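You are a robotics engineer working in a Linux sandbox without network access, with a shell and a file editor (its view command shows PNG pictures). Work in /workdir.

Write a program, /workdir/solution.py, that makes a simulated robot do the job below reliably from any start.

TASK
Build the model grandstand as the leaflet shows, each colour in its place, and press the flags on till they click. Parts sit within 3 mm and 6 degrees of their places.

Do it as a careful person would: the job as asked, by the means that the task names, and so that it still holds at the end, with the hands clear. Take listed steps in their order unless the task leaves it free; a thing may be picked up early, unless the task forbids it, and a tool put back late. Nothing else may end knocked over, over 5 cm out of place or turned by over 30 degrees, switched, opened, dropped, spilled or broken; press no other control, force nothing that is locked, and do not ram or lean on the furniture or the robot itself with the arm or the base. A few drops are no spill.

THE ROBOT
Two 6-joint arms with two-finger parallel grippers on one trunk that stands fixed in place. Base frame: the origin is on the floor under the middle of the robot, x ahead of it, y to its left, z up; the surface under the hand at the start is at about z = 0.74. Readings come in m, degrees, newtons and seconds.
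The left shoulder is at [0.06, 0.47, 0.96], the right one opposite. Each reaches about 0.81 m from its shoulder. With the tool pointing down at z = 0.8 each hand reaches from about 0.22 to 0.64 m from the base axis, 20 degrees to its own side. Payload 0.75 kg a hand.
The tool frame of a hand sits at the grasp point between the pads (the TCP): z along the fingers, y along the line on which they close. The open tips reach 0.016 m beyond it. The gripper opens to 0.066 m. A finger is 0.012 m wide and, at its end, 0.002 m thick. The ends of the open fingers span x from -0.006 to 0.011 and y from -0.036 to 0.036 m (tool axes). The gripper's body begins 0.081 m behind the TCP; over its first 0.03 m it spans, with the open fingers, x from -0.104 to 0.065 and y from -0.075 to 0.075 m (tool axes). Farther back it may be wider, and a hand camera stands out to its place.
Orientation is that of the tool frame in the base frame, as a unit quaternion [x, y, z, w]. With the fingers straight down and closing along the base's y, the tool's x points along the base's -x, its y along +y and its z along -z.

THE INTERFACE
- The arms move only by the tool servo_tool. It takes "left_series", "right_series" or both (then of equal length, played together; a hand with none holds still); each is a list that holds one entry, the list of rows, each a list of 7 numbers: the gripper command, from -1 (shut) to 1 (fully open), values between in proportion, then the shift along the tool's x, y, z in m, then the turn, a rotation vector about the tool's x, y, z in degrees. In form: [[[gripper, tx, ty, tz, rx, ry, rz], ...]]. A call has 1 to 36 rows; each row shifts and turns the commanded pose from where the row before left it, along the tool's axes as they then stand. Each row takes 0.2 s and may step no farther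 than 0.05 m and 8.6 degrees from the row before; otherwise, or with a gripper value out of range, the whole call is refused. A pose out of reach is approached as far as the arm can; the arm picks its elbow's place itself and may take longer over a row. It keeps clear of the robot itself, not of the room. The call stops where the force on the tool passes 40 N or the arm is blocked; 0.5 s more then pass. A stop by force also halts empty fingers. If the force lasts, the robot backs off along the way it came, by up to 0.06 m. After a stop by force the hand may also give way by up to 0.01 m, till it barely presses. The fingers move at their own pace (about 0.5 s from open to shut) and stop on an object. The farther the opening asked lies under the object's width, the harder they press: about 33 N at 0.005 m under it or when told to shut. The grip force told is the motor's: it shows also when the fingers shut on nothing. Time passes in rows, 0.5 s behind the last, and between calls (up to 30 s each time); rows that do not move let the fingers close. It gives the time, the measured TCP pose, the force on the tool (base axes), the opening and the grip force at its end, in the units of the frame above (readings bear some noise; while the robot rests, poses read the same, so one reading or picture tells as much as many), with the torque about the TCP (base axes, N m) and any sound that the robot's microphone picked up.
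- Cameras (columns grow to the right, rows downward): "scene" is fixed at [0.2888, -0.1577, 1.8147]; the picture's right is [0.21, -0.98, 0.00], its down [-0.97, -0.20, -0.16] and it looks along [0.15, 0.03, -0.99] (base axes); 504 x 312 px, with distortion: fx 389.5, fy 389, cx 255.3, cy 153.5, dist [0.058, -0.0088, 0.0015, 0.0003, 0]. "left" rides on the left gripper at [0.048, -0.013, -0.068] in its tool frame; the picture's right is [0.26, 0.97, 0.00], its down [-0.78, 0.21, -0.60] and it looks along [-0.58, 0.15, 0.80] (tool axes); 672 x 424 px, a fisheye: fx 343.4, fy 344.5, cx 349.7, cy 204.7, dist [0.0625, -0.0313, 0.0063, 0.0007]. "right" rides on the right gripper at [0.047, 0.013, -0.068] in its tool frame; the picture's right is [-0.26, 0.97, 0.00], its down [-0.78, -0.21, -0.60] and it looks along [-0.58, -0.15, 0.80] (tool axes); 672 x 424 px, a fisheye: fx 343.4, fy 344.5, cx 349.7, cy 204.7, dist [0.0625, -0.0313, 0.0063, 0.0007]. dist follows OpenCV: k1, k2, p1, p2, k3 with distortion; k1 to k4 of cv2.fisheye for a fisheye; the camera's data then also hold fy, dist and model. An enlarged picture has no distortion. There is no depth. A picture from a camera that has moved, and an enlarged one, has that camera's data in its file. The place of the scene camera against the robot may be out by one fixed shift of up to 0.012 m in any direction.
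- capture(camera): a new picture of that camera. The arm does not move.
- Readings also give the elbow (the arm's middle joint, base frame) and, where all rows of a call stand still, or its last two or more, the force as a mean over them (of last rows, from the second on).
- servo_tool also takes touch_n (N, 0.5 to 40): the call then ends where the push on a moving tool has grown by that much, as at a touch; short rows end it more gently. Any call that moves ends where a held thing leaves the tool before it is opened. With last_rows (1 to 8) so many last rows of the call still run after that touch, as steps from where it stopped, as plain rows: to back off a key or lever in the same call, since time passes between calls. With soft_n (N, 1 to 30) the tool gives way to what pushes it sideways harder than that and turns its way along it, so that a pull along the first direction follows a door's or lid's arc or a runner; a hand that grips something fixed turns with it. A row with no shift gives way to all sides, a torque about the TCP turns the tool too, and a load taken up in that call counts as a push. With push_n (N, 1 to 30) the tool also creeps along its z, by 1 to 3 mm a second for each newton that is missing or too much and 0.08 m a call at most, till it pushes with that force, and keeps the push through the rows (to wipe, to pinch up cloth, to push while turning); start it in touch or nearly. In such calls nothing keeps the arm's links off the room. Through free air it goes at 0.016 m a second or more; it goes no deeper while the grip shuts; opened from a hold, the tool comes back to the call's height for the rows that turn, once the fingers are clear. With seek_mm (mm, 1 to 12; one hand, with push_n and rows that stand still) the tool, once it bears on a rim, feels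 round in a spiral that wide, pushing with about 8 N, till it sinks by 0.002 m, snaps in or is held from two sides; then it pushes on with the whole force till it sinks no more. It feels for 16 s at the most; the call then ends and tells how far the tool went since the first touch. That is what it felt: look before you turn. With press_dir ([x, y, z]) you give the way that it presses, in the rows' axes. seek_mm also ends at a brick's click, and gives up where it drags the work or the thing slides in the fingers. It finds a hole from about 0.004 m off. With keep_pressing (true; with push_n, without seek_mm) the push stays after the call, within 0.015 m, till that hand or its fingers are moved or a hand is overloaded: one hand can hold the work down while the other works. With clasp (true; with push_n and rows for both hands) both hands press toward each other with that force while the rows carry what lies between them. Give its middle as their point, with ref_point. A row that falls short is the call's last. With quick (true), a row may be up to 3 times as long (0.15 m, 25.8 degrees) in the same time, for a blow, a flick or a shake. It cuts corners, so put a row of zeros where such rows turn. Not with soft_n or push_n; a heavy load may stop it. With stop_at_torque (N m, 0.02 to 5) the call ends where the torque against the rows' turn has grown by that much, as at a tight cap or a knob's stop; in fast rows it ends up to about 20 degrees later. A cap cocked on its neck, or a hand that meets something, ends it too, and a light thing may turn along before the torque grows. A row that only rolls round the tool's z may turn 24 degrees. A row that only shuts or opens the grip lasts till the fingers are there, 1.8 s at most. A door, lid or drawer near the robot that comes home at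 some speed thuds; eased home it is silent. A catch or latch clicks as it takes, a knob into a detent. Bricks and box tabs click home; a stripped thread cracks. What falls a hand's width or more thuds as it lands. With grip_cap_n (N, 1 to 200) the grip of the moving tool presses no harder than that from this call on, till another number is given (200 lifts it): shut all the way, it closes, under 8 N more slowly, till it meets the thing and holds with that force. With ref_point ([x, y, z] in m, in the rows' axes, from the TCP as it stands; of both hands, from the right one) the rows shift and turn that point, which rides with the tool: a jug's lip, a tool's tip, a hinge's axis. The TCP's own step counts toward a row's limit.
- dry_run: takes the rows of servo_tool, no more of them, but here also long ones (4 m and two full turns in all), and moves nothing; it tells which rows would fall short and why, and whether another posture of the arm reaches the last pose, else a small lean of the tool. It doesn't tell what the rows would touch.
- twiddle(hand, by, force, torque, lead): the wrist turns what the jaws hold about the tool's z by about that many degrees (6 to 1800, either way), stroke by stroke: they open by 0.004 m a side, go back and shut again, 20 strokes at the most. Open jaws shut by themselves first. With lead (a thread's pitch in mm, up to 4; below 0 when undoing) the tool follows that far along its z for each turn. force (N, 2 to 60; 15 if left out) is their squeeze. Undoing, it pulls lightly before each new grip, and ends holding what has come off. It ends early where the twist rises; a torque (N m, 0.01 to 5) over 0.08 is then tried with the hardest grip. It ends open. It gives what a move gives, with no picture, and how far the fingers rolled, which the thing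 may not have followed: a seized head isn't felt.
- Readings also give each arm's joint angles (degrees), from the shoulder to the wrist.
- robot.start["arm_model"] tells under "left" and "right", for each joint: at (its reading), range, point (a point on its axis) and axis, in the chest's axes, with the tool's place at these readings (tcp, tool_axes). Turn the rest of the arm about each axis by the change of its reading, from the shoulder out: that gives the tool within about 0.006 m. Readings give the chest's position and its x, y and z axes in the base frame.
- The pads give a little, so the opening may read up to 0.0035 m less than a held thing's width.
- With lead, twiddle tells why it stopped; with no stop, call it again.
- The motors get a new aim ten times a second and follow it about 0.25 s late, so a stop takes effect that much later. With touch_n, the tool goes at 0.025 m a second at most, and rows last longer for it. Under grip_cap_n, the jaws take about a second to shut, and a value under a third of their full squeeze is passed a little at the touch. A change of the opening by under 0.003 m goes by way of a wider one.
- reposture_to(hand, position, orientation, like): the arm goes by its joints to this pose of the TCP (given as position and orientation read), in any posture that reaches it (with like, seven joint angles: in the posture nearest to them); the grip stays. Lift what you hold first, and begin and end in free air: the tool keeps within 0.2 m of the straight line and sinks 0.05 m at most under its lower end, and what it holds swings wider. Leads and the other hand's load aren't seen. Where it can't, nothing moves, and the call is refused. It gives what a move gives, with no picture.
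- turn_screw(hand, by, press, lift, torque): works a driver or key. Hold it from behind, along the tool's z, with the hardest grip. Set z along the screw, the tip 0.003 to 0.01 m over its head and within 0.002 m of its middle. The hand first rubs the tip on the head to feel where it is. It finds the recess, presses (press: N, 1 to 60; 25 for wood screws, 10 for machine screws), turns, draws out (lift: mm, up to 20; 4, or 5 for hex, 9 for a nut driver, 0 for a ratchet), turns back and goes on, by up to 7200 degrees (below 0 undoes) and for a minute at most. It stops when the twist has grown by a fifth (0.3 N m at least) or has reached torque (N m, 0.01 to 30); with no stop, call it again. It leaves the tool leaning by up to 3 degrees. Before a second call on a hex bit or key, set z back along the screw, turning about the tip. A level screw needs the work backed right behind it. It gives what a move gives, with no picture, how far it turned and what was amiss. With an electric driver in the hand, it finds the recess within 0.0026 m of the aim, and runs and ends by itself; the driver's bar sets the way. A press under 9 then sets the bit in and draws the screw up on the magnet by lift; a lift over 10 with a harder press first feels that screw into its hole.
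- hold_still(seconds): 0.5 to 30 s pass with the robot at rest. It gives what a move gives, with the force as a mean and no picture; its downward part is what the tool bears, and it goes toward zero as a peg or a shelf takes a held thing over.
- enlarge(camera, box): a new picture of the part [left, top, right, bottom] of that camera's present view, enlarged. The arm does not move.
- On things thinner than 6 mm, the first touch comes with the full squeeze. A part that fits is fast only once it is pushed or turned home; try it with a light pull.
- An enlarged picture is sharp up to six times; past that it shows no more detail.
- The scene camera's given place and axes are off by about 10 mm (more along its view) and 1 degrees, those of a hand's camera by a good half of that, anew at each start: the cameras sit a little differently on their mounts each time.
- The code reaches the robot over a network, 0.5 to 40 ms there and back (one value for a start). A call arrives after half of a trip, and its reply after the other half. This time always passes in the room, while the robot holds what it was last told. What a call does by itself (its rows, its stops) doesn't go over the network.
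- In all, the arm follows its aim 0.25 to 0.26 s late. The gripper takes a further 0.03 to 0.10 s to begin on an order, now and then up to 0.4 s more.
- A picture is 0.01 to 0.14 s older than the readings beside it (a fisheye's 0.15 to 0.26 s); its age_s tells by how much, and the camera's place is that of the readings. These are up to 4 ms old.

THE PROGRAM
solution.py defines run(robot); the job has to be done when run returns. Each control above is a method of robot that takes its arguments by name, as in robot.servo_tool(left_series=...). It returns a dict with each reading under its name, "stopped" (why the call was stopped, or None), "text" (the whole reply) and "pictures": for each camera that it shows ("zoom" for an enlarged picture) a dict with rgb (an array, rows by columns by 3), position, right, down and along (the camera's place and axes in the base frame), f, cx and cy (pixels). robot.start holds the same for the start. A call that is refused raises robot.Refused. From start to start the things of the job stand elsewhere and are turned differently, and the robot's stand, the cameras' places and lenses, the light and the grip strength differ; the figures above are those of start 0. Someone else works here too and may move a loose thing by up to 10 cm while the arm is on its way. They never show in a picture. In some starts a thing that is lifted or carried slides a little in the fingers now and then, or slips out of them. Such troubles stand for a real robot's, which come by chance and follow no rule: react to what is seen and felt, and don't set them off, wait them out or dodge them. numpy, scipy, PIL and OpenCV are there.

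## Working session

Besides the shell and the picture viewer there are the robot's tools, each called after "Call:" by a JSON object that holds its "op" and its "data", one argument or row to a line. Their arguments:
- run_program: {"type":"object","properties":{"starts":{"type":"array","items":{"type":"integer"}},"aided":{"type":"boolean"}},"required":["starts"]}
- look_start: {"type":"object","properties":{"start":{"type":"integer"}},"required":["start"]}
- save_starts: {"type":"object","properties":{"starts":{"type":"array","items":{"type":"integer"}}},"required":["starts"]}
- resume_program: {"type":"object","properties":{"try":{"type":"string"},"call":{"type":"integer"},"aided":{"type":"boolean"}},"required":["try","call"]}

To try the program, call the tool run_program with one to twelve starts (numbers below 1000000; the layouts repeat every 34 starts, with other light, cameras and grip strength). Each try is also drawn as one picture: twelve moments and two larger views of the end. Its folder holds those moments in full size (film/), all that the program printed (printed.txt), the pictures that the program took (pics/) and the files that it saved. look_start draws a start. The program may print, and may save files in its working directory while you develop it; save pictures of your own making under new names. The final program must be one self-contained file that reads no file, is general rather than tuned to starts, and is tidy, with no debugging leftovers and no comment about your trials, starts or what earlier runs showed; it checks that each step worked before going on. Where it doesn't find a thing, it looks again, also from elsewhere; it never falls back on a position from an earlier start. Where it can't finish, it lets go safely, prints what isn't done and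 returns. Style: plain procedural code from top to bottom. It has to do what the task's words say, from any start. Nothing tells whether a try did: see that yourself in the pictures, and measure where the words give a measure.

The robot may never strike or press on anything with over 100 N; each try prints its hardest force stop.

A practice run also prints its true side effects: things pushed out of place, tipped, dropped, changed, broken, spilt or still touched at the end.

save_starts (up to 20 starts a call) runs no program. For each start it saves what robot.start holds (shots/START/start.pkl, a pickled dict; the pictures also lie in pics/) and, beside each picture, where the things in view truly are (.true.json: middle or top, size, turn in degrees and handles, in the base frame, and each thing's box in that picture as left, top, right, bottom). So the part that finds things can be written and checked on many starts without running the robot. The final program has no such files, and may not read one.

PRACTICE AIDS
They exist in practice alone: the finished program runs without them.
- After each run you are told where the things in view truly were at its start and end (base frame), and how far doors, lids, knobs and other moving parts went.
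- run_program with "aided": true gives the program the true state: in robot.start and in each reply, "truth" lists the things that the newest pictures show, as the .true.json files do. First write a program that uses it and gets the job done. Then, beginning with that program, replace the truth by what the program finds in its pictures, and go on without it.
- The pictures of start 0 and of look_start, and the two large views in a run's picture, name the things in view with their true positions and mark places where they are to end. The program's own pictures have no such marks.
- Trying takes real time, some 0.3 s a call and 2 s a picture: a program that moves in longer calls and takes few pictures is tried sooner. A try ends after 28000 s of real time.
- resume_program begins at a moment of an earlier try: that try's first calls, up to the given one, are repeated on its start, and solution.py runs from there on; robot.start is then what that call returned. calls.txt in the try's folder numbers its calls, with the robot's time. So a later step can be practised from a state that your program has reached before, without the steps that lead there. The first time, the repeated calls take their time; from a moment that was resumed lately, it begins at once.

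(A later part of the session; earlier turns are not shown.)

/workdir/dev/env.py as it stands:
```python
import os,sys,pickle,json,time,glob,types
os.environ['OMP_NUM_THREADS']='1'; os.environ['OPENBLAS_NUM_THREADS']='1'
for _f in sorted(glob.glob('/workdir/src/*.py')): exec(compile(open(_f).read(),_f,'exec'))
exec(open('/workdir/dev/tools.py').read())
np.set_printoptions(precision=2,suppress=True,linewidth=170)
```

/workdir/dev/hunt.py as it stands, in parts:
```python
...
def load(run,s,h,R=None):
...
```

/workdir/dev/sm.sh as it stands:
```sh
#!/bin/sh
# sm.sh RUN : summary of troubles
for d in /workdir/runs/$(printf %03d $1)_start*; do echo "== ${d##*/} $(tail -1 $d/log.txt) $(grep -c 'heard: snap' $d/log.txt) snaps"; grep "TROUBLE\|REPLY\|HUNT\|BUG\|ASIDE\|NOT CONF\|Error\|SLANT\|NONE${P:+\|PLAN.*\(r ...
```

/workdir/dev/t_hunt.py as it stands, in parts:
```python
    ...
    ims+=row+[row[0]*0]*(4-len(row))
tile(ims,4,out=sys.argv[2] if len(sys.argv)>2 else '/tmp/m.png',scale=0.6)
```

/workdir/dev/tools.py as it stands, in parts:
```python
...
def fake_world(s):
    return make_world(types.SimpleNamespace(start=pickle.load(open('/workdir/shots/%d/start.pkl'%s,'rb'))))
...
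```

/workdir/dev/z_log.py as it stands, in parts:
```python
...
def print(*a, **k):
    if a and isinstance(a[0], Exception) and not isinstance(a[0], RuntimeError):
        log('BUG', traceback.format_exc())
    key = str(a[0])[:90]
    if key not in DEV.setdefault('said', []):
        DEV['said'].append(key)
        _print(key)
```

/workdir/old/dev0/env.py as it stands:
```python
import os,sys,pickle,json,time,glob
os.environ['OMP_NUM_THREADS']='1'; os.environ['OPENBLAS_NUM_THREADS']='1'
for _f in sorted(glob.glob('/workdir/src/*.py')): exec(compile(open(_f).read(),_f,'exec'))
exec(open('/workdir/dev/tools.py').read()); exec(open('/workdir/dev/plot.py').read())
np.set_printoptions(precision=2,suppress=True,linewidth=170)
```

```bash
cd /workdir && sort -k4 -n -r /tmp/mem.log | head -2; N=30 W=125 dev/sm.sh 27
```

```text
06:25:45 Mem: 3984 2127 1176 13 951 1857 641604 python3.13 205284 python3.13 204048 python3.13
06:14:44 Mem: 3984 1925 971 13 1351 2059 254780 python3.13 240700 python3.13 219748 python3.13
== 027_start34  900 1435.1 cpu 171 mem 355 2 snaps
 219 338.1 TROUBLE the white row is no longer where it was
 227 354.6 HUNT white row True [-141.39 217.85 -17.21 -0.03 0.09 -0.85]
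 277 445.2 NOT CONFIRMED white row
 277 445.2 TROUBLE the white row doesn't sit right
 285 465.9 HUNT white row True [-5.44 -1.92 37.62 -0.06 -7.59 0.03]
== 027_start35  764 1277.9 cpu 165 mem 729 2 snaps
 430 665.2 TROUBLE the back left post is no longer where it was
 438 680.9 HUNT back left post True [44.74 -345.09 -17.11 0.02 0.03 89.92]
 490 769.5 TROUBLE the back left post doesn't go in
 643 1029.8 PLAN left flag left 19.0 pad [0.18 -5.71 5.32] w 17.1 tilt 37 az -146 hand [425. 86. 917. 90. 56. -146.] SLANT
 696 1129.8 PLAN right flag left 15.6 pad [-0.32 -5.99 6.5] w 13.3 tilt 6 az -111 rest [260. 115. 754. -1. 134. -119.] SLANT
 701 1150.8 TROUBLE the right flag is no longer where it was
 715 1179.5 HUNT right flag False 
== 027_start37  409  740.9 cpu 130 mem 1132 0 snaps
 121 190.7 REPLY right stopped in row 9 (right hand): the held thing left the tool; the commanded pose is now the measured on
 121 190.7 TROUBLE the right arm was stopped: stopped in row 9 (right hand): the held thing left the tool; the commanded pose
 133 215.0 HUNT right frame True [108.01 -206.31 -7.2 -89.97 -0.31 -0.05]
 133 215.0 TROUBLE no hand can bring the right frame to its place
 140 243.7 HUNT right frame True [107.83 -206.14 -6.84 -90.17 -0.12 -0.01]
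 140 243.7 TROUBLE no hand can bring the right frame to its place
 401 689.5 HUNT right frame True [107.91 -206.09 -7.24 -89.9 -0.12 0.06]
 408 720.6 HUNT right frame True [107.87 -206.22 -7.06 -89.96 -0.08 0.]
== 027_start38  860 1452.2 cpu 182 mem 414 2 snaps
 190 291.0 PLAN white row left 13.4 pad [0.61 -14.4 6.63] w 27.4 tilt 4 az 14 rest [306. 30. 746. 0. 0. -30.] SLANT
 202 319.1 PLAN white row left 6.5 pad [-0.05 -14.42 7.46] w 27.4 tilt 5 az 11 rest [306. 30. 746. 0. 0. -30.] SLANT
 300 524.4 TROUBLE the yellow figure is no longer where it was
 308 537.3 HUNT yellow figure True [-201.87 -344.75 -18.22 124.87 8.61 -121.83]
== 027_start40 1058 1823.8 cpu 297 mem 726 2 snaps
 470 765.4 TROUBLE the wall doesn't go in
 707 1117.4 TROUBLE the fingers don't get to the back right post
 711 1127.2 TROUBLE the back right post is no longer where it was
 719 1142.0 HUNT back right post True [44.89 -396.81 -17.69 0.02 -0. 1.21]
 846 1363.4 PLAN left flag right 14.2 pad [1.98 0.08 8.51] w 14.8 tilt 29 az 87 rest [370. -385. 747. -0. -0. 0.] SLANT
 860 1390.3 PLAN left flag right 5.9 pad [3.28 0.04 8.7] w 14.8 tilt 29 az 86 rest [370. -385. 747. -0. -0. 0.] SLANT
 915 1493.9 HUNT right flag False 
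 927 1528.3 HUNT right flag False 
 999 1703.2 HUNT right flag True [194.22 -457.83 -24. -0.08 0.1 -163.81]
== 027_start41  854 1360.8 cpu 157 mem 356 2 snaps
 770 1189.8 TROUBLE the left flag has shifted in the fingers
== 027_start42  914 1416.8 cpu 175 mem 356 2 snaps
 353 527.8 TROUBLE the orange figure is no longer where it was
 362 549.6 HUNT orange figure True [30.44 -484.9 -24.01 0.38 -0.5 96.19]
== 027_start45  852 1432.1 cpu 229 mem 418 2 snaps
 283 427.6 PLAN yellow figure NONE
 283 427.6 PLAN yellow figure right 15.4 pad [0.2 -2.53 18.78] w 11.4 tilt 18 az 81 park [497. -90. 823. 0. -0. 1.] SLANT
 283 427.6 PLAN yellow figure right 15.4 pad [0.2 -2.53 18.78] w 11.4 tilt 18 az 81 park [497. -90. 823. 0. -0. 1.] SLANT
 283 427.6 PLAN yellow figure right 27.8 pad [1.03 -3. 16.36] w 15.6 tilt 1 az -170 rest [302. -116. 754. -30. 110. -110.] SL
 283 427.6 PLAN yellow figure NONE
 304 504.4 PLAN yellow figure right 27.8 pad [1.03 -3. 16.36] w 15.6 tilt 1 az -170 rest [302. -116. 754. -30. 110. -110.] SL
 320 533.4 PLAN yellow figure right 18.7 pad [0.58 -2.72 21.06] w 15.6 tilt 1 az 170 rest [302. -116. 754. -30. 110. -110.] S
== 027_start47 1351 2565.8 cpu 614 mem 842 0 snaps
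 401 668.4 HUNT orange figure True [142.59 -322.98 -16.76 -49.17 93.94 -94.69]
 401 668.4 PLAN orange figure NONE
 401 668.4 PLAN orange figure NONE
 423 744.8 PLAN front right post NONE
 442 811.9 PLAN front right post right 15.8 pad [0.21 0.04 104.01] w 12.2 tilt 75 az -77 rest [419. -183. 751. 70. -69. -69.]
 452 856.4 REPLY right stopped in row 6 (right hand): the force on the tool passed its limit at 40 N (the readings are from a
 452 856.4 TROUBLE the right arm was stopped: stopped in row 6 (right hand): the force on the tool passed its limit at 40 N (
 453 857.4 ASIDE
 454 859.4 REPLY right stopped in row 5 (right hand): the force on the tool passed its limit at 40 N (the readings are from a
 454 859.4 TROUBLE the right arm was stopped: stopped in row 5 (right hand): the force on the tool passed its limit at 40 N (
 455 860.3 ASIDE
 456 862.2 REPLY right stopped in row 4 (right hand): the force on the tool passed its limit at 40 N (the readings are from a
 458 865.0 REPLY right stopped in row 4 (right hand): the force on the tool passed its limit at 40 N (the readings are from a
 460 868.0 REPLY right stopped in row 5 (right hand): the force on the tool passed its limit at 40 N (the readings are from a
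 462 871.2 REPLY right stopped in row 6 (right hand): the force on the tool passed its limit at 40 N (the readings are from a
 482 902.2 REPLY right stopped in row 8 (right hand): the force on the tool passed its limit at 40 N (the readings are from a
 484 905.7 REPLY right stopped in row 7 (right hand): the force on the tool passed its limit at 40 N (the readings are from a
 485 906.6 REPLY right None heard: thud | stops so far: 17, the hardest at 40 N
 486 909.7 REPLY right stopped in row 7 (right hand): the force on the tool passed its limit at 40 N (the readings are from a
 496 941.4 TROUBLE the yellow board is no longer where it was
 504 956.4 HUNT yellow board True [-81.82 -354.44 -17.92 -0.15 -0.25 0.06]
 561 1060.4 TROUBLE the green board is no longer where it was
 569 1076.0 HUNT green board True [-81.94 -221.36 -18.48 -0.14 -0.11 0.28]
 749 1368.3 HUNT front right post True [-101.44 -13.4 -13.21 83.72 -36.49 -29.23]
 771 1405.0 TROUBLE the fingers don't get to the front right post
 838 1523.3 TROUBLE the orange figure is no longer where it was
 846 1541.8 HUNT orange figure True [162.77 -313.11 -16.88 -50.19 92.62 -93.09]
 846 1541.8 PLAN orange figure right 29.5 pad [0.98 -4.29 16.6] w 12.6 tilt 23 az 56 rest [354. -63. 754. -0. 127. -127.] SLA
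 870 1585.3 TROUBLE the fingers don't get to the orange figure
 872 1588.7 PLAN orange figure right 29.9 pad [0.98 -4.29 16.6] w 12.6 tilt 24 az 55 rest [366. -358. 754. -88. -24. 24.] SLA
== 027_start49  819 1350.4 cpu 170 mem 415 2 snaps
 343 526.6 PLAN orange figure NONE
 343 526.6 PLAN orange figure NONE
 343 526.6 PLAN wall NONE
 364 586.4 PLAN orange figure right 15.6 pad [-0.1 -0.95 20.33] w 17.0 tilt 28 az -131 rest [308. -135. 746. -0. 0. -180.] SL
 380 618.4 PLAN orange figure right 1.0 pad [1.45 -0.27 21.2] w 17.0 tilt 28 az -131 build SLANT
 542 873.4 TROUBLE the front left post is no longer where it was
 550 889.5 HUNT front left post True [100.09 -345.12 -17.46 0.11 -0.05 -0.21]
```

```bash
cd /workdir && cat dev/lg.sh; W=170 dev/lg.sh 27 47 380 462 ' fit \|off ' | head -90
```

```text
#!/bin/sh
# lg.sh RUN START from to [pattern to drop]
awk -v a=$3 -v b=$4 '$1>=a && $1<=b' /workdir/runs/$(printf %03d $1)_start$2/log.txt | grep -v "${5:-XXXX}" | sed 's/  */ /g; s/\[ /[/g; s/ \]/]/g' | cut -c1-${W:-140}
 382 630.7 drive r 3 CONTACT miss [0.32 0.65 1.92] 0.19 F [1.6 2.6 4.4] w 13.9
 385 632.6 drive r 1 CONTACT miss [-0.19 -0.5 0.39] 0.26 F [-7.5 -8.2 -1.4] w 13.9
 386 634.4 fingers r 35.0 -> 35.0
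 387 636.6 drive r 6 free miss [0.12 -1.71 -1.71] 0.39 F [6.5 7.4 -3.] w 35.0
 389 636.6 STEP orange figure
 390 642.4 drive l 22 free miss [-1.23 0.56 -0.55] 0.48 F [4.7 -3.2 1.5] w 65.5
 391 649.4 drive r 30 free miss [-0.81 1.27 -0.6] 1.22 F [7. 2. 3.] w 35.0
 391 649.4 hunting orange figure [674.11 -399.18 749.11]
 392 654.6 drive r 20 free miss [-1.02 -1.13 -1.62] 0.42 F [-11.7 -7.6 0.9] w 35.0
 393 656.1 fingers r 66.0 -> 65.9
 396 660.8 drive r 15 free miss [0.65 -0.98 -0.21] 0.10 F [3.3 0.2 3.8] w 65.9
 396 660.8 fingers r 66.0 -> 65.9
 399 668.4 drive r 11 free miss [0. -0.17 0.48] 0.10 F [-21.5 -1.4 -4.7] w 65.9
 399 668.4 fingers r 66.0 -> 65.9
 401 668.4 HUNT orange figure True [142.59 -322.98 -16.76 -49.17 93.94 -94.69]
 401 668.4 PLAN orange figure NONE
 401 668.4 PLAN orange figure right 11.9 pad [0.5 -4.5 16.6] w 10.0 tilt 15 az -36 rest [369. -301. 754. -88. -24. 24.] 
 401 668.4 PLAN orange figure right 11.9 pad [0.5 -4.5 16.6] w 10.0 tilt 15 az -36 rest [369. -301. 754. -88. -24. 24.] 
 401 668.4 PLAN orange figure right 11.9 pad [0.5 -4.5 16.6] w 10.0 tilt 15 az -36 rest [369. -301. 754. -88. -24. 24.] 
 401 668.4 PLAN orange figure right 11.9 pad [0.5 -4.5 16.6] w 10.0 tilt 15 az -36 rest [369. -301. 754. -88. -24. 24.] 
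 401 668.4 PLAN orange figure NONE
 401 668.4 PLAN orange figure NONE
 401 668.4 PLAN front left post right 11.9 pad [0. 0. 104.] w 10.0 tilt 44 az 90 rest [355. 202. 751. -0. 127. -127.] 
 402 697.4 fingers r 26.0 -> 25.8
 404 708.6 drive r 48 free miss [0.48 -0.26 1.8] 0.44 F [2.9 -1.9 4.1] w 25.8
 406 710.2 drive r 2 free miss [-0.83 0.42 -1.59] 0.12 F [8.4 -0.6 1.9] w 25.8
 407 712.2 drive r 5 free miss [0.12 -0.36 0.81] 0.51 F [2.6 -1.1 3.] w 25.8
 409 713.5 drive r 1 free miss [-1.14 -0.72 -0.85] 0.03 F [-18.4 2.9 1.3] w 25.8
 410 714.6 drive r 1 free miss [0.83 0.47 1.08] 0.21 F [10.7 -1.4 0.4] w 25.8
 411 715.8 drive r 1 free miss [0.4 0.35 0.17] 0.14 F [10.3 -2. -0.7] w 25.8
 412 716.8 fingers r 0.0 -> 8.9
 413 718.9 drive r 6 CONTACT miss [-0.91 0.19 -3.1] 0.53 F [1.5 -0.1 -5.7] w 8.9
 414 718.9 PLAN front left post right 10.1 pad [-0.1 -0.08 103.87] w 10.0 tilt 45 az 90 rest [355. 202. 751. -0. 127. -127.] 
 416 737.0 drive r 57 free miss [0.82 -0.54 -2.] 0.27 F [-7.3 -9.7 4.9] w 8.9
 418 738.7 drive r 3 free miss [0.17 0.41 -0.36] 0.25 F [-6.7 -9.6 4.8] w 8.9
 420 740.6 drive r 4 CONTACT miss [0.98 1.38 3.11] 0.29 F [-0.8 -2. 6.1] w 8.9
 421 741.7 drive r 1 CONTACT miss [-0.01 0.11 0.01] 0.25 F [-2.8 -1.1 -0.4] w 8.9
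 422 742.7 fingers r 30.0 -> 29.8
 423 744.8 drive r 6 free miss [1.2 1.25 0.24] 0.09 F [8.1 11.3 -8.4] w 29.8
 423 744.8 STEP orange figure
 423 744.8 PLAN orange figure NONE
 423 744.8 PLAN orange figure right 11.9 pad [0.5 -4.5 16.6] w 10.0 tilt 15 az -36 rest [372. -241. 754. -81. -47. 47.] 
 423 744.8 PLAN orange figure right 11.9 pad [0.5 -4.5 16.6] w 10.0 tilt 15 az -36 rest [369. -301. 754. -88. -24. 24.] 
 423 744.8 PLAN orange figure right 11.9 pad [0.5 -4.5 16.6] w 10.0 tilt 15 az -36 rest [369. -301. 754. -88. -24. 24.] 
 423 744.8 PLAN orange figure right 11.9 pad [0.5 -4.5 16.6] w 10.0 tilt 15 az -36 rest [369. -301. 754. -88. -24. 24.] 
 423 744.8 PLAN orange figure right 11.9 pad [0.5 -4.5 16.6] w 10.0 tilt 15 az -36 rest [369. -301. 754. -88. -24. 24.] 
 423 744.8 PLAN orange figure NONE
 423 744.8 PLAN front right post NONE
 423 744.8 PLAN back left post right 9.4 pad [0. 0. 107.5] w 10.0 tilt 60 az -89 rest [409. 64. 751. 81. -46. -46.] 
 423 744.8 fingers r 30.0 -> 29.8
 425 782.0 drive r 37 free miss [-0.3 1.83 -0.73] 0.61 F [19. 10.3 -3.7] w 29.8
 427 783.5 drive r 2 free miss [-0.84 0.14 -0.75] 0.41 F [-9. -4.7 3.5] w 29.8
 428 785.5 drive r 5 free miss [0.74 0.07 0.99] 0.27 F [17.9 8.8 -6.2] w 29.8
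 430 786.8 drive r 1 free miss [-0.18 0.27 -0.34] 0.36 F [-3.8 -1.1 -1.2] w 29.8
 431 787.8 fingers r 0.0 -> 8.9
 432 789.9 drive r 6 CONTACT miss [0.25 -0.14 0.04] 0.27 F [3.7 1.3 -6.] w 8.9
 433 789.9 PLAN back left post right 7.1 pad [0.08 1.37 107.48] w 10.0 tilt 59 az -89 rest [409. 64. 751. 81. -46. -46.] 
 435 802.7 drive r 46 free miss [0.61 -2.08 -0.38] 0.52 F [-5.1 -9. 4.4] w 8.9
 437 805.1 drive r 4 free miss [0.76 -0.42 0.44] 0.17 F [0.6 2.8 4.1] w 8.9
 439 807.6 drive r 5 CONTACT miss [0.08 -0.18 0.82] 0.35 F [3.9 10.8 -6.4] w 8.9
 440 808.7 drive r 1 CONTACT miss [0.04 0.08 0.23] 0.30 F [-0.5 -2.1 -1.5] w 8.9
 441 809.7 fingers r 18.0 -> 17.9
 442 811.9 drive r 6 free miss [-1.29 0.09 0.74] 0.33 F [3.2 9.2 -6.4] w 17.9
 442 811.9 STEP orange figure
 442 811.9 PLAN orange figure NONE
 442 811.9 PLAN orange figure right 11.9 pad [0.5 -4.5 16.6] w 10.0 tilt 15 az -36 rest [372. -241. 754. -81. -47. 47.] 
 442 811.9 PLAN orange figure right 11.9 pad [0.5 -4.5 16.6] w 10.0 tilt 15 az -36 rest [372. -241. 754. -81. -47. 47.] 
 442 811.9 PLAN orange figure right 11.9 pad [0.5 -4.5 16.6] w 10.0 tilt 15 az -36 rest [369. -301. 754. -88. -24. 24.] 
 442 811.9 PLAN orange figure right 11.9 pad [0.5 -4.5 16.6] w 10.0 tilt 15 az -36 rest [369. -301. 754. -88. -24. 24.] 
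 442 811.9 PLAN orange figure right 11.9 pad [0.5 -4.5 16.6] w 10.0 tilt 15 az -36 rest [369. -301. 754. -88. -24. 24.] 
 442 811.9 PLAN orange figure NONE
 442 811.9 PLAN front right post right 15.8 pad [0.21 0.04 104.01] w 12.2 tilt 75 az -77 rest [419. -183. 751. 70. -69. -69.] SLANT
 443 841.7 drive r 27 free miss [-5.35 2.24 4.36] 0.82 F [5.5 3. 1.4] w 17.9
 444 843.1 fingers r 32.2 -> 31.9
 445 848.3 drive r 21 free miss [-0.48 -0.23 0.81] 0.36 F [-14.2 -7.3 3.5] w 31.9
 447 850.5 drive r 5 free miss [0.27 -0.13 1.03] 0.48 F [-13.1 -5. 5.1] w 31.9
 448 852.5 drive r 5 free miss [-0.57 -1.64 -1.89] 0.57 F [-3.7 -0.8 2.4] w 31.9
 450 853.8 drive r 1 free miss [0.07 0.22 0.05] 0.16 F [5. 2.1 -2.9] w 31.9
 451 854.8 fingers r 0.0 -> 9.5
 452 856.4 REPLY right stopped in row 6 (right hand): the force on the tool passed its limit at 40 N (the readings are from after the stop); the commanded pose is now the
 452 856.4 TROUBLE the right arm was stopped: stopped in row 6 (right hand): the force on the tool passed its limit at 40 N (the readings are from after the stop); the co
 453 857.4 STEP orange figure
 453 857.4 ASIDE
 454 859.4 REPLY right stopped in row 5 (right hand): the force on the tool passed its limit at 40 N (the readings are from after the stop); the commanded pose is now the
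 454 859.4 TROUBLE the right arm was stopped: stopped in row 5 (right hand): the force on the tool passed its limit at 40 N (the readings are from after the stop); the co
 455 860.3 STEP orange figure
 455 860.3 ASIDE
 456 862.2 REPLY right stopped in row 4 (right hand): the force on the tool passed its limit at 40 N (the readings are from after the stop); the commanded pose is now the
 456 862.2 TROUBLE the right arm was stopped: stopped in row 4 (right hand): the force on the tool passed its limit at 40 N (the readings are from after the stop); the co
 457 863.1 STEP orange figure
```

View /workdir/runs/027_start47/film.png

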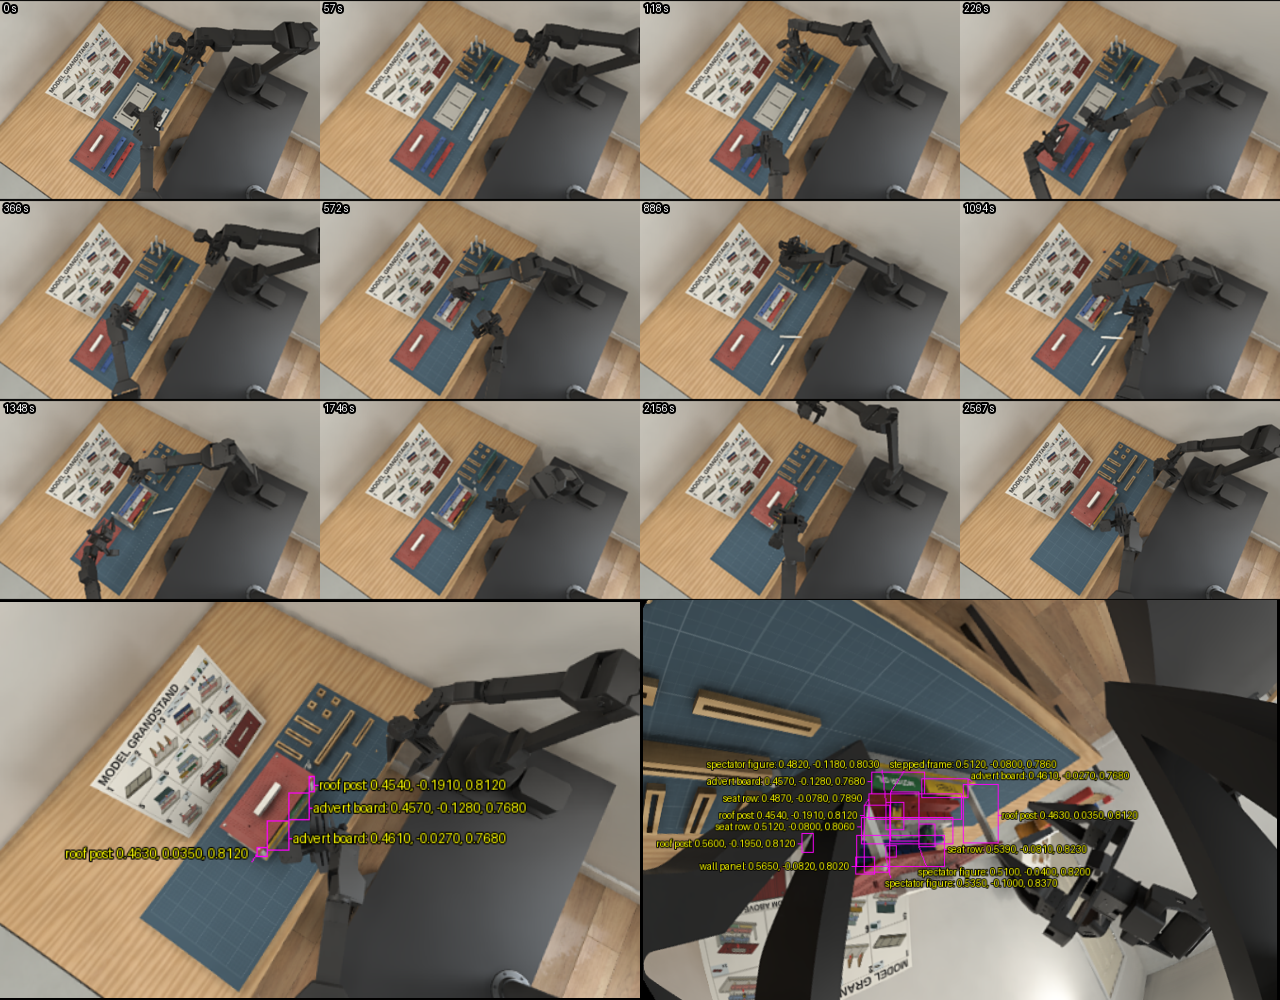

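```bash
cd /workdir && W=150; export W; dev/lg.sh 27 35 424 430 'drive'; echo; dev/lg.sh 27 49 536 542 'drive'; echo; dev/lg.sh 27 47 492 496 'drive'; echo; dev/lg.sh 27 40 692 711 ; echo;  dev/lg.sh 27 42 348 353 drive
```

```text
 426 653.3 fit 425 R kit score 0.85 n 340 strain 1.0 d [-0.75 0.93 0.14 -0.1 0.03 0.16] sd [0.28 0.43 0.63 0.06 0.15 0.06]
 426 653.3 fit 425 R base plate score 0.94 n 65 strain 1.7 d [-0.28 -0.32 -0.46 -0.03 0.05 -0.] sd [0.1 0.23 0.41 0.05 0.13 0.05]
 426 653.3 fit 426 L base plate score 0.76 n 222 strain 0.4 d [-0.16 -0.01 -0.07 0.01 0. 0.] sd [0.21 0.22 0.31 0.07 0.09 0.06]
 426 653.3 fit 426 L kit score 0.81 n 48 strain 0.3 d [0.01 -0.01 -0.04 0.01 0. -0.01] sd [0.24 0.21 0.3 0.07 0.09 0.06]
 426 653.3 fit 425 R green board score 0.88 n 41 strain 0.1 d [-0.16 0.29 -0.19 0.09 0. -0.08] sd [0.65 0.68 0.95 1.41 1.21 0.22]
 426 653.3 fit 426 L green board score 0.84 n 133 strain 0.2 d [0.02 -0. -0.06 0.04 -0.13 -0.04] sd [0.31 0.21 0.22 0.11 0.43 0.08]
 426 653.3 off green board [0.35 0. -0. -0.07 -0.14 -0.07]
 426 653.3 STEP back left post
 426 653.3 PLAN back left post right 1.7 pad [0. 0. 104.] w 10.0 tilt 45 az -89 build 
 428 660.6 fingers r 30.0 -> 29.8
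 430 665.2 fit 430 R kit score 0.85 n 247 strain 0.1 d [-0.21 0.41 0.11 0.05 0.01 0.03] sd [0.91 0.58 1.09 0.17 0.12 0.14]
 430 665.2 fit 430 R base plate score 0.00 n 0 strain 0.0 d [-0. 0. 0. 0. 0. 0.] sd [0.93 0.59 1.09 0.17 0.13 0.15]
 430 665.2 fit 430 R back left post score 0.48 n 116 strain 0.2 d [-0.07 -0.07 -0.15 -0.26 0.08 0.2] sd [0.3 0.59 0.39 0.37 0.14 0.76]
 430 665.2 fit 430 R back left post score 0.50 n 124 strain 1.1 d [-1.74 -3.92 -0.57 -1.62 0.75 -2.39] sd [0.43 3.12 0.59 1.5 0.23 1.19]
 430 665.2 TROUBLE the back left post is no longer where it was
 430 665.2 STEP back left post

 538 857.8 fit 537 L base plate score 0.00 n 0 strain 0.0 d [0. 0. 0. 0. 0. 0.] sd [1.87 1.26 1.63 0.46 0.5 0.5]
 538 857.8 fit 537 L kit score 0.00 n 0 strain 0.0 d [0. -0. 0. 0. 0. 0.] sd [1.89 1.26 1.64 0.46 0.5 0.5]
 538 857.8 fit 538 R base plate score 0.73 n 74 strain 2.0 d [0.02 0.09 0.34 0.02 -0.05 -0.01] sd [0.36 0.05 0.45 0.2 0.16 0.05]
 538 857.8 fit 538 R kit score 0.97 n 18 strain 0.0 d [0.01 -0. 0.04 -0.02 -0.03 -0.] sd [0.41 0.25 0.3 0.1 0.11 0.08]
 538 857.8 fit 537 L back left post score 0.76 n 106 strain 0.3 d [0.22 -0.05 -0.12 -0.36 -0.27 -0.65] sd [0.18 1.5 0.61 0.81 0.1 0.7]
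 538 857.8 fit 538 R back left post score 0.73 n 114 strain 0.8 d [-0.14 -0.55 0.16 0.3 0.03 -0.39] sd [1.01 0.11 0.11 0.06 0.51 0.59]
 538 857.8 off back left post [-0.38 0.09 0.07 0.05 0.07 -1.37]
 538 857.8 STEP front left post
 538 857.8 PLAN front left post right 1.5 pad [0. 0. 84.67] w 10.0 tilt 29 az -90 build 
 540 866.5 fingers r 30.0 -> 29.8
 542 873.4 fit 542 R kit score 0.77 n 500 strain 0.6 d [-0.5 -0.09 0.68 0.26 -0.02 0.17] sd [0.39 0.15 1.03 0.18 0.16 0.06]
 542 873.4 fit 542 R base plate score 0.41 n 13 strain 0.4 d [-0.16 -0.05 -0.48 -0.08 -0.02 0.] sd [0.42 0.29 0.77 0.15 0.16 0.1]
 542 873.4 fit 542 R front left post score 0.47 n 110 strain 0.0 d [-0. 0.02 0.03 -0.1 -0.06 -0.03] sd [0.33 0.32 0.44 0.17 0.17 0.72]
 542 873.4 fit 542 R front left post score 0.46 n 163 strain 6.9 d [-2.45 12.5 2.59 6.12 1.07 0.13] sd [0.44 0.76 1.25 0.4 0.26 1.21]
 542 873.4 TROUBLE the front left post is no longer where it was
 542 873.4 STEP front left post

 492 930.8 fingers r 32.2 -> 31.9
 493 933.0 PLAN yellow board right 4.0 pad [0. -30.67 29.] w 4.0 tilt 0 az -12 build 
 494 934.8 fingers r 24.0 -> 23.9
 496 941.4 fit 496 R kit score 0.07 n 145 strain 4.7 d [1.46 -3.83 -0.38 -0.33 -0.12 -0.3] sd [2.04 0.68 3.12 0.41 0.38 0.3]
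 496 941.4 fit 496 R base plate score 0.00 n 0 strain 0.0 d [0. -0. 0. 0. 0. 0.] sd [3.69 2.03 3.71 0.46 0.47 0.46]
 496 941.4 fit 496 R kit score 0.29 n 93 strain 10.2 d [16.64 0.86 -0.01 -1.68 -0.84 -0.85] sd [1.35 0.2 3.47 0.43 0.31 0.2]
 496 941.4 fit 496 R kit score 0.21 n 107 strain 6.8 d [23.4 -5.68 5.47 0.04 -0.84 -1.86] sd [2.23 0.59 4.96 0.66 0.51 0.34]
 496 941.4 fit 496 R yellow board score 0.05 n 45 strain 2.6 d [-2.96 0.24 0.29 -0.07 -0.24 -0.55] sd [0.68 1.1 1.77 1.09 1.02 0.64]
 496 941.4 fit 496 R yellow board score 0.26 n 64 strain 16.7 d [-14.32 2.04 1.79 0.58 -0.25 -2.62] sd [0.64 2.1 3.15 3.63 0.84 0.92]
 496 941.4 TROUBLE the yellow board is no longer where it was
 496 941.4 STEP yellow board

 692 1100.4 drive r 1 free miss [-2.28 0.63 -2.22] 0.67 F [10.1 -1.7 -1.1] w 29.7
 693 1101.5 drive r 1 free miss [-2.35 0.35 -1.77] 0.38 F [10.9 0.1 -0.1] w 29.7
 694 1102.6 drive r 1 free miss [-2.47 0.3 -2.41] 0.43 F [10.9 -0.3 -1.] w 29.7
 695 1103.8 drive r 1 free miss [-2.15 0.51 -1.58] 0.41 F [9.9 -0.8 -0.2] w 29.7
 696 1104.9 drive r 1 free miss [-2.67 0.44 -2.93] 0.62 F [10.2 -1.1 -0.6] w 29.7
 697 1106.0 drive r 1 free miss [-2.3 0.13 -1.09] 0.40 F [8.3 -0.8 -0.4] w 29.7
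 698 1108.2 drive r 6 free miss [-3.69 2.28 -0.3] 0.44 F [-9.4 1.4 0.7] w 29.7
 699 1108.2 fit 699 R kit score 0.75 n 500 strain 0.6 d [0.29 -0.38 0.64 -0.05 0. -0.03] sd [0.42 0.11 1.12 0.16 0.15 0.07]
 699 1108.2 fit 699 R base plate score 0.00 n 0 strain 0.0 d [0. 0. 0. 0. 0. 0.] sd [0.45 0.34 1.12 0.17 0.15 0.08]
 699 1108.2 fit 699 R back right post score 0.73 n 162 strain 1.1 d [0.04 0.03 -0.26 -0.04 -0.08 -0.38] sd [0.33 0.09 0.29 0.06 0.22 0.43]
 700 1109.5 drive r 1 free miss [-1.56 -0.21 -1.63] 0.26 F [10.4 -0.1 -1.9] w 29.7
 701 1110.6 drive r 1 free miss [-1.79 -0.25 -0.58] 0.43 F [9. -0.8 -1.8] w 29.7
 702 1111.7 drive r 1 free miss [-1.74 1.39 -2.27] 0.44 F [10.6 -0.6 -1.9] w 29.7
 703 1112.8 drive r 1 free miss [-2.98 -0.15 0.29] 0.23 F [-7.5 1.5 1.2] w 29.7
 704 1114.0 drive r 1 free miss [-1.74 0.52 -1.96] 0.26 F [11.4 -0.7 -2.7] w 29.7
 705 1115.1 drive r 1 free miss [-1.33 0.42 -1.08] 0.21 F [8.9 -1.1 -1.4] w 29.7
 706 1116.2 drive r 1 free miss [-2.26 0.48 -3.01] 0.35 F [10.9 -0.9 -2.1] w 29.7
 707 1117.4 drive r 1 free miss [-2.97 0.22 -0.41] 0.18 F [-9.1 1.2 0.1] w 29.7
 707 1117.4 TROUBLE the fingers don't get to the back right post
 708 1118.5 drive r 1 CONTACT miss [-0.9 0.34 -0.34] 0.24 F [6.8 -1.4 -1.4] w 29.7
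 709 1120.8 drive r 7 free miss [-5.86 -1.04 0.08] 0.81 F [6.5 -0.7 -4.4] w 29.7
 709 1120.8 STEP back right post
 709 1120.8 PLAN back right post right 1.2 pad [0. 0. 98.33] w 10.0 tilt 14 az -87 build 
 709 1120.8 fingers r 30.0 -> 29.7
 710 1127.2 drive r 20 free miss [-1.37 1.27 -0.74] 0.66 F [0.8 0.2 3.6] w 29.7
 711 1127.2 fit 711 R kit score 0.80 n 500 strain 0.3 d [0.32 -0.97 -0.12 -0.1 -0.06 -0.02] sd [0.36 0.13 0.82 0.16 0.16 0.06]
 711 1127.2 fit 711 R base plate score 0.61 n 198 strain 0.4 d [0.19 -0.08 -0.17 -0.03 -0.02 -0.02] sd [0.22 0.33 0.45 0.11 0.14 0.07]
 711 1127.2 fit 711 R back right post score 0.48 n 88 strain 1.8 d [0.13 0.06 0.08 -0.08 0.25 0.03] sd [0.32 0.17 0.39 0.08 0.17 0.39]
 711 1127.2 fit 711 R back right post score 0.50 n 88 strain 0.2 d [0.81 1.57 0.41 0.7 -0.11 -0.87] sd [2.08 2.04 2.7 0.93 0.95 1.]
 711 1127.2 TROUBLE the back right post is no longer where it was
 711 1127.2 STEP back right post

 348 512.2 fit 347 R base plate score 0.00 n 0 strain 0.0 d [0. 0. 0. 0. 0. 0.] sd [1.01 0.97 0.91 0.24 0.31 0.25]
 348 512.2 fit 347 R kit score 0.00 n 0 strain 0.0 d [0. 0. 0. 0. 0. 0.] sd [1.03 1. 0.91 0.24 0.31 0.25]
 348 512.2 fit 348 L kit score 0.90 n 29 strain 0.1 d [-0.03 0.04 -0.07 0.02 0. 0.] sd [0.22 0.43 0.21 0.03 0.13 0.05]
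 348 512.2 fit 348 L base plate score 0.50 n 14 strain 1.3 d [-0.41 -0.04 0.08 -0.01 0.05 -0.02] sd [0.08 0.4 0.23 0.07 0.13 0.09]
 348 512.2 fit 347 R white row score 0.87 n 384 strain 0.3 d [-0.16 -0.13 0.07 0.05 -0.03 -0.09] sd [0.12 0.04 0.09 0.12 0.26 0.14]
 348 512.2 fit 348 L white row score 0.78 n 411 strain 1.6 d [-0.12 0.02 0.01 0.02 -0.03 -0.08] sd [0.08 0.29 0.12 0.04 0.16 0.04]
 348 512.2 fit 347 R green figure score 0.74 n 250 strain 1.8 d [-1.07 0.37 -0.81 -0.15 0.26 -0.3] sd [0.26 0.09 0.25 0.26 0.53 0.61]
 348 512.2 fit 348 L green figure score 0.72 n 224 strain 0.6 d [-0.1 0.08 0.08 0.05 0.31 0.] sd [0.09 0.28 0.12 0.24 0.27 0.43]
 348 512.2 off green figure [-0.17 0.24 0.02 -0.04 0.09 -0.16]
 348 512.2 STEP orange figure
 348 512.2 PLAN orange figure right 3.9 pad [2.5 0. 16.6] w 15.0 tilt 16 az 100 build 
 349 517.2 fingers r 35.0 -> 34.7
 352 527.8 fit 352 R kit score 0.69 n 500 strain 0.7 d [2.46 0.18 1.53 0.09 -0.2 -0.16] sd [0.36 0.25 0.34 0.06 0.08 0.07]
 352 527.8 fit 352 R base plate score 0.57 n 243 strain 0.1 d [0.07 -0.01 -0.02 0. 0. 0.] sd [0.33 0.36 0.18 0.05 0.08 0.09]
 352 527.8 fit 352 R kit score 0.68 n 500 strain 0.1 d [2.47 0.16 1.5 0.08 -0.19 -0.16] sd [0.37 0.25 0.34 0.06 0.08 0.07]
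 352 527.8 fit 352 R base plate score 0.57 n 243 strain 0.1 d [0.07 -0. -0. 0.01 -0. -0.] sd [0.33 0.36 0.18 0.05 0.08 0.1]
 352 527.8 fit 352 R base plate score 0.51 n 266 strain 5.0 d [-0.33 -11.54 3.48 0.16 -0.43 -0.15] sd [1.18 2.64 0.51 0.19 0.24 0.57]
 352 527.8 fit 352 R kit score 0.63 n 500 strain 31.1 d [2.26 11.54 -2.09 -0.08 0.2 0.06] sd [0.32 0.26 0.19 0.04 0.08 0.06]
 352 527.8 fit 352 R kit score 0.68 n 500 strain 0.1 d [2.48 0.18 1.51 0.09 -0.19 -0.16] sd [0.37 0.26 0.34 0.06 0.08 0.07]
 352 527.8 fit 352 R base plate score 0.59 n 253 strain 0.1 d [-0.58 -0.89 0.04 0.01 -0. 0.44] sd [1.21 1.56 0.29 0.06 0.08 0.66]
 352 527.8 fit 352 R base plate score 0.53 n 271 strain 3.5 d [-1.18 -15.58 4.08 0.12 -0.33 0.03] sd [1.72 2.75 0.54 0.19 0.27 0.9]
 352 527.8 fit 352 R kit score 0.57 n 500 strain 7.1 d [3.19 5.8 -0.66 0.29 -0.25 -0.29] sd [0.43 0.25 0.34 0.06 0.09 0.08]
 352 527.8 fit 352 R blue row score 0.89 n 29 strain 0.1 d [-0.05 0.01 0.01 -0.03 0. -0.15] sd [0.37 0.41 0.27 0.18 0.48 0.25]
 352 527.8 fit 352 R orange figure score 0.02 n 246 strain 0.4 d [-0.63 -0.23 -0.63 0.05 -0.12 -0.08] sd [0.38 0.22 0.43 0.33 0.52 0.65]
 352 527.8 fit 352 R orange figure score 0.09 n 254 strain 7.0 d [5. -1.84 6.5 0.04 1.48 0.27] sd [1.48 0.47 1.32 1.23 1.93 2.43]
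 353 527.8 fit 353 R kit score 0.60 n 128 strain 4.5 d [0.01 -0.23 0.05 -0. -0.01 -0.07] sd [0.29 0.15 0.19 0.03 0.06 0.04]
 353 527.8 fit 353 R base plate score 0.00 n 0 strain 0.0 d [-0. 0. 0. 0. 0. 0.] sd [0.31 0.3 0.19 0.04 0.07 0.09]
 353 527.8 fit 353 R kit score 0.66 n 125 strain 0.5 d [1.31 -0.26 4.91 0.68 -0.23 -0.27] sd [0.98 0.28 1.54 0.23 0.17 0.15]
 353 527.8 fit 353 R blue row score 0.00 n 0 strain 0.0 d [0. 0. 0. 0. 0. 0.] sd [0.94 0.48 1.58 0.55 0.53 0.53]
 353 527.8 fit 353 R orange figure score 0.01 n 244 strain 0.0 d [0.05 0.01 0.05 -0. 0.01 0.] sd [0.48 0.23 0.58 0.36 0.56 0.66]
 353 527.8 fit 353 R orange figure score 0.05 n 245 strain 7.0 d [5.31 -2.23 6.1 0.43 1.27 -0.04] sd [1.42 0.55 1.36 1.7 1.8 2.73]
 353 527.8 TROUBLE the orange figure is no longer where it was
 353 527.8 STEP orange figure
```

```bash
cd /workdir && python - <<'E'
exec(open('/workdir/dev/env.py').read())
sub=None
D=pickle.load(open('/workdir/runs/027_start40/drives.pkl','rb'))
w=fake_world(6); print(w['arms'][1]['limits'].T, w['arms'][1]['bend'])
for d in D:
    if 686<=d['call']<=709: print(d['call'],'want',d['path'][-1],'cmd-want',d['cmd']-d['path'][-1],'q-want',d['q']-d['path'][-1],'lag',d['lag'][:,0], d['lag'][:,1])
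E
dev/lg.sh 27 40 684 692 ' fit '
```

```text
[[-175. -104.    2. -175. -105. -175.]
 [ 175.   70.  178.  175.  126.  175.]] 11.23720947504342
687 want [ 18.28 -25.5  120.69   1.09  86.83  15.52] cmd-want [ 0.05 -0.81 -0.01 -0.18  0.23  0.12] q-want [ 0.18  0.24 -0.3   0.01  0.46  0.1 ] lag [ 0.13 -0.19  0.12  0.22  0.04 -0.18] [0.02 0.87 0.34 0.36 0.13 0.3 ]
688 want [-5.41 24.48 87.4  -0.6  56.35 -9.78] cmd-want [-0.59 -2.99  2.06  1.15 -1.71 -0.63] q-want [ 0.15 -1.71  1.92  0.52 -1.07  0.06] lag [-0.3  -0.86  1.61  1.02 -1.04 -0.66] [0.14 0.95 0.37 0.27 0.26 0.51]
690 want [ -5.48  25.05  88.38  -0.44  54.76 -10.98] cmd-want [-0.67 -0.43  0.6   0.65 -0.99 -1.35] q-want [ 0.16 -0.68  0.93 -0.   -0.21 -0.11] lag [-0.51 -0.61  1.42  0.96 -0.79 -0.94] [0.16 0.88 0.34 0.28 0.22 0.44]
691 want [ -5.32  24.37  89.32  -0.92  53.66 -10.79] cmd-want [-0.57 -1.13  0.81  0.67 -0.93 -0.46] q-want [ 0.01 -0.07  0.48  0.24 -0.01  0.06] lag [-0.58 -0.43  1.27  0.95 -0.72 -0.89] [0.17 0.94 0.39 0.28 0.21 0.43]
692 want [ -5.31  24.29  89.8   -0.93  52.82 -10.57] cmd-want [-0.57 -1.13  0.81  0.6  -0.93 -0.48] q-want [-0.04  0.07  0.23  0.26  0.3   0.03] lag [-0.58 -0.43  1.27  0.89 -0.72 -0.91] [0.17 0.94 0.39 0.29 0.21 0.42]
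693 want [ -5.34  24.37  90.04  -0.78  52.31 -10.46] cmd-want [-0.57 -1.13  0.81  0.55 -0.98 -0.91] q-want [-0.04 -0.1   0.47  0.19 -0.03 -0.04] lag [-0.58 -0.43  1.27  0.84 -0.77 -0.91] [0.17 0.94 0.39 0.29 0.22 0.42]
694 want [ -5.39  24.26  90.51  -0.61  51.51 -10.49] cmd-want [-0.57 -1.13  0.81  0.81 -0.98 -0.91] q-want [ 0.03 -0.03  0.46 -0.09 -0.02  0.08] lag [-0.58 -0.43  1.27  0.81 -0.76 -0.91] [0.17 0.94 0.39 0.29 0.22 0.42]
695 want [ -5.36  24.23  90.98  -0.67  50.63 -10.43] cmd-want [-0.57 -1.13  0.81  0.81 -0.98 -0.91] q-want [ 0.02 -0.05  0.33  0.04  0.13  0.  ] lag [-0.58 -0.43  1.27  0.81 -0.76 -0.91] [0.17 0.94 0.39 0.29 0.22 0.42]
696 want [ -5.34  24.18  91.31  -0.7   50.03 -10.38] cmd-want [-0.57 -1.12  0.81  0.81 -0.99 -0.91] q-want [-0.01  0.07  0.36  0.09  0.18 -0.07] lag [-0.58 -0.43  1.27  0.81 -0.77 -0.91] [0.17 0.94 0.39 0.29 0.22 0.42]
697 want [ -5.35  24.25  91.68  -0.61  49.24 -10.44] cmd-want [-0.57 -1.13  0.82  0.81 -1.01 -0.91] q-want [-0.05 -0.12  0.34  0.12  0.17 -0.12] lag [-0.58 -0.43  1.27  0.81 -0.79 -0.91] [0.17 0.94 0.39 0.29 0.22 0.42]
698 want [ -5.35  29.75  88.09  -0.26  50.33 -11.11] cmd-want [-0.39 -0.28  0.42  1.05 -0.54 -1.27] q-want [ 0.12 -0.46  0.8   0.3   0.02 -0.13] lag [-0.58 -0.43  1.27  0.81 -0.81 -0.91] [0.17 0.94 0.39 0.29 0.23 0.42]
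700 want [ -5.23  29.29  88.9   -0.72  49.22 -10.72] cmd-want [-0.61 -1.11  0.71  0.47 -1.02 -0.46] q-want [ 0.01 -0.02  0.34 -0.16 -0.12  0.23] lag [-0.62 -0.33  1.15  0.73 -0.8  -0.88] [0.14 0.97 0.42 0.24 0.23 0.4 ]
701 want [ -5.22  29.27  89.24  -0.7   48.58 -10.61] cmd-want [-0.62 -1.11  0.71  0.98 -1.02 -1.29] q-want [-0.01 -0.05  0.12 -0.16  0.34  0.1 ] lag [-0.62 -0.33  1.15  0.74 -0.79 -0.91] [0.14 0.97 0.42 0.24 0.22 0.38]
702 want [ -5.23  29.23  89.37  -0.67  48.39 -10.64] cmd-want [-0.61 -1.11  0.71  1.02 -1.04 -1.3 ] q-want [-0.    0.    0.45  0.5  -0.22 -0.5 ] lag [-0.62 -0.33  1.15  0.77 -0.82 -0.92] [0.14 0.97 0.42 0.25 0.23 0.39]
703 want [ -5.31  29.73  88.21  -0.45  50.07 -10.54] cmd-want [-0.76 -0.15  0.29  0.48 -0.57 -0.49] q-want [-0.07 -0.47  0.74  0.07 -0.15  0.08] lag [-0.62 -0.33  1.15  0.7  -0.8  -0.86] [0.14 0.97 0.42 0.21 0.23 0.36]
704 want [ -5.38  29.26  88.96  -0.2   49.16 -10.59] cmd-want [-0.6  -1.03  0.61  0.9  -1.02 -1.21] q-want [-0.02 -0.03  0.43  0.22 -0.2  -0.13] lag [-0.6  -0.25  1.06  0.7  -0.78 -0.87] [0.14 1.   0.44 0.22 0.24 0.35]
705 want [ -5.41  29.24  89.4   -0.07  48.34 -10.66] cmd-want [-0.6  -1.03  0.61  0.47 -1.01 -0.85] q-want [-0.02 -0.05  0.29  0.18 -0.07 -0.14] lag [-0.6  -0.25  1.06  0.67 -0.77 -0.86] [0.14 1.   0.44 0.2  0.24 0.34]
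706 want [ -5.43  29.18  89.69   0.03  47.81 -10.74] cmd-want [-0.6  -1.03  0.62  0.44 -1.   -0.85] q-want [ 0.05  0.04  0.51 -0.08 -0.23  0.2 ] lag [-0.6  -0.25  1.06  0.66 -0.76 -0.86] [0.14 1.   0.44 0.21 0.24 0.34]
707 want [ -5.32  29.74  88.22  -0.42  50.05 -10.57] cmd-want [-0.46 -0.04  0.17  0.44 -0.51 -0.84] q-want [-0.03 -0.42  0.8   0.07 -0.27 -0.23] lag [-0.6  -0.25  1.06  0.66 -0.75 -0.86] [0.14 1.   0.44 0.21 0.23 0.34]
708 want [ -5.35  29.33  89.02  -0.34  49.78 -10.81] cmd-want [-0.59 -0.97  0.53  0.65 -0.72 -0.85] q-want [ 0.04 -0.01  0.04 -0.06  0.21  0.08] lag [-0.59 -0.19  0.98  0.66 -0.72 -0.86] [0.14 1.01 0.47 0.21 0.26 0.34]
709 want [ -5.48  24.51  89.36  -0.44  54.5  -10.74] cmd-want [-0.72 -1.92  0.96  0.4  -0.43 -0.81] q-want [-0.18 -0.6   0.82 -0.03  0.56  0.02] lag [-0.59 -0.19  0.98  0.66 -0.72 -0.86] [0.14 1.01 0.47 0.21 0.26 0.34]
 684 1083.2 drive r 6 free miss [0. -0.05 -1.63] 0.46 F [11.6 10.5 -4.1] w 29.7
 686 1083.2 off front left post [-0.89 -0.14 -0.78 -0.2 0.58 -0.51]
 686 1083.2 STEP back right post
 686 1083.2 PLAN back right post right 1.1 pad [0. 0. 98.33] w 10.0 tilt 15 az 0 build 
 687 1090.1 drive l 19 free miss [-0.33 -0.67 0.64] 0.40 F [6.3 -2.8 0.7] w 65.9
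 687 1090.1 fingers r 30.0 -> 29.7
 688 1096.7 drive r 28 free miss [-4.69 3.19 5.02] 0.99 F [9.8 -0.9 -1.5] w 29.7
 690 1098.1 drive r 2 free miss [-3.42 1.76 0.92] 0.27 F [-5.6 0.7 1.7] w 29.7
 691 1099.2 drive r 1 free miss [-2.41 1. -2.1] 0.49 F [9.9 -0.2 -0.5] w 29.7
 692 1100.4 drive r 1 free miss [-2.28 0.63 -2.22] 0.67 F [10.1 -1.7 -1.1] w 29.7
```

```bash
cd /workdir && python - <<'E'
exec(open('/workdir/dev/env.py').read())
import matplotlib; matplotlib.use('Agg'); import matplotlib.pyplot as plt
f,ax=plt.subplots(5,4,figsize=(18,11))
for k,s in enumerate((34,47,38,40,37,35,41,42,45,49)):
    D=pickle.load(open('/workdir/runs/027_start%d/drives.pkl'%s,'rb'))
    for j,n in enumerate(('left','right')):
        a=ax.flat[2*k+j]; d=[x for x in D if x['arm']==n]
        a.plot([x['call'] for x in d],[x['lag'][:,0] for x in d]); a.set_title('%d %s'%(s,n),fontsize=9); a.set_ylim(-2,2)
plt.tight_layout(); plt.savefig('/tmp/m.png',dpi=80)
E
```

```text
Traceback (most recent call last):
  File "<stdin>", line 2, in <module>
ModuleNotFoundError: No module named 'matplotlib'
```

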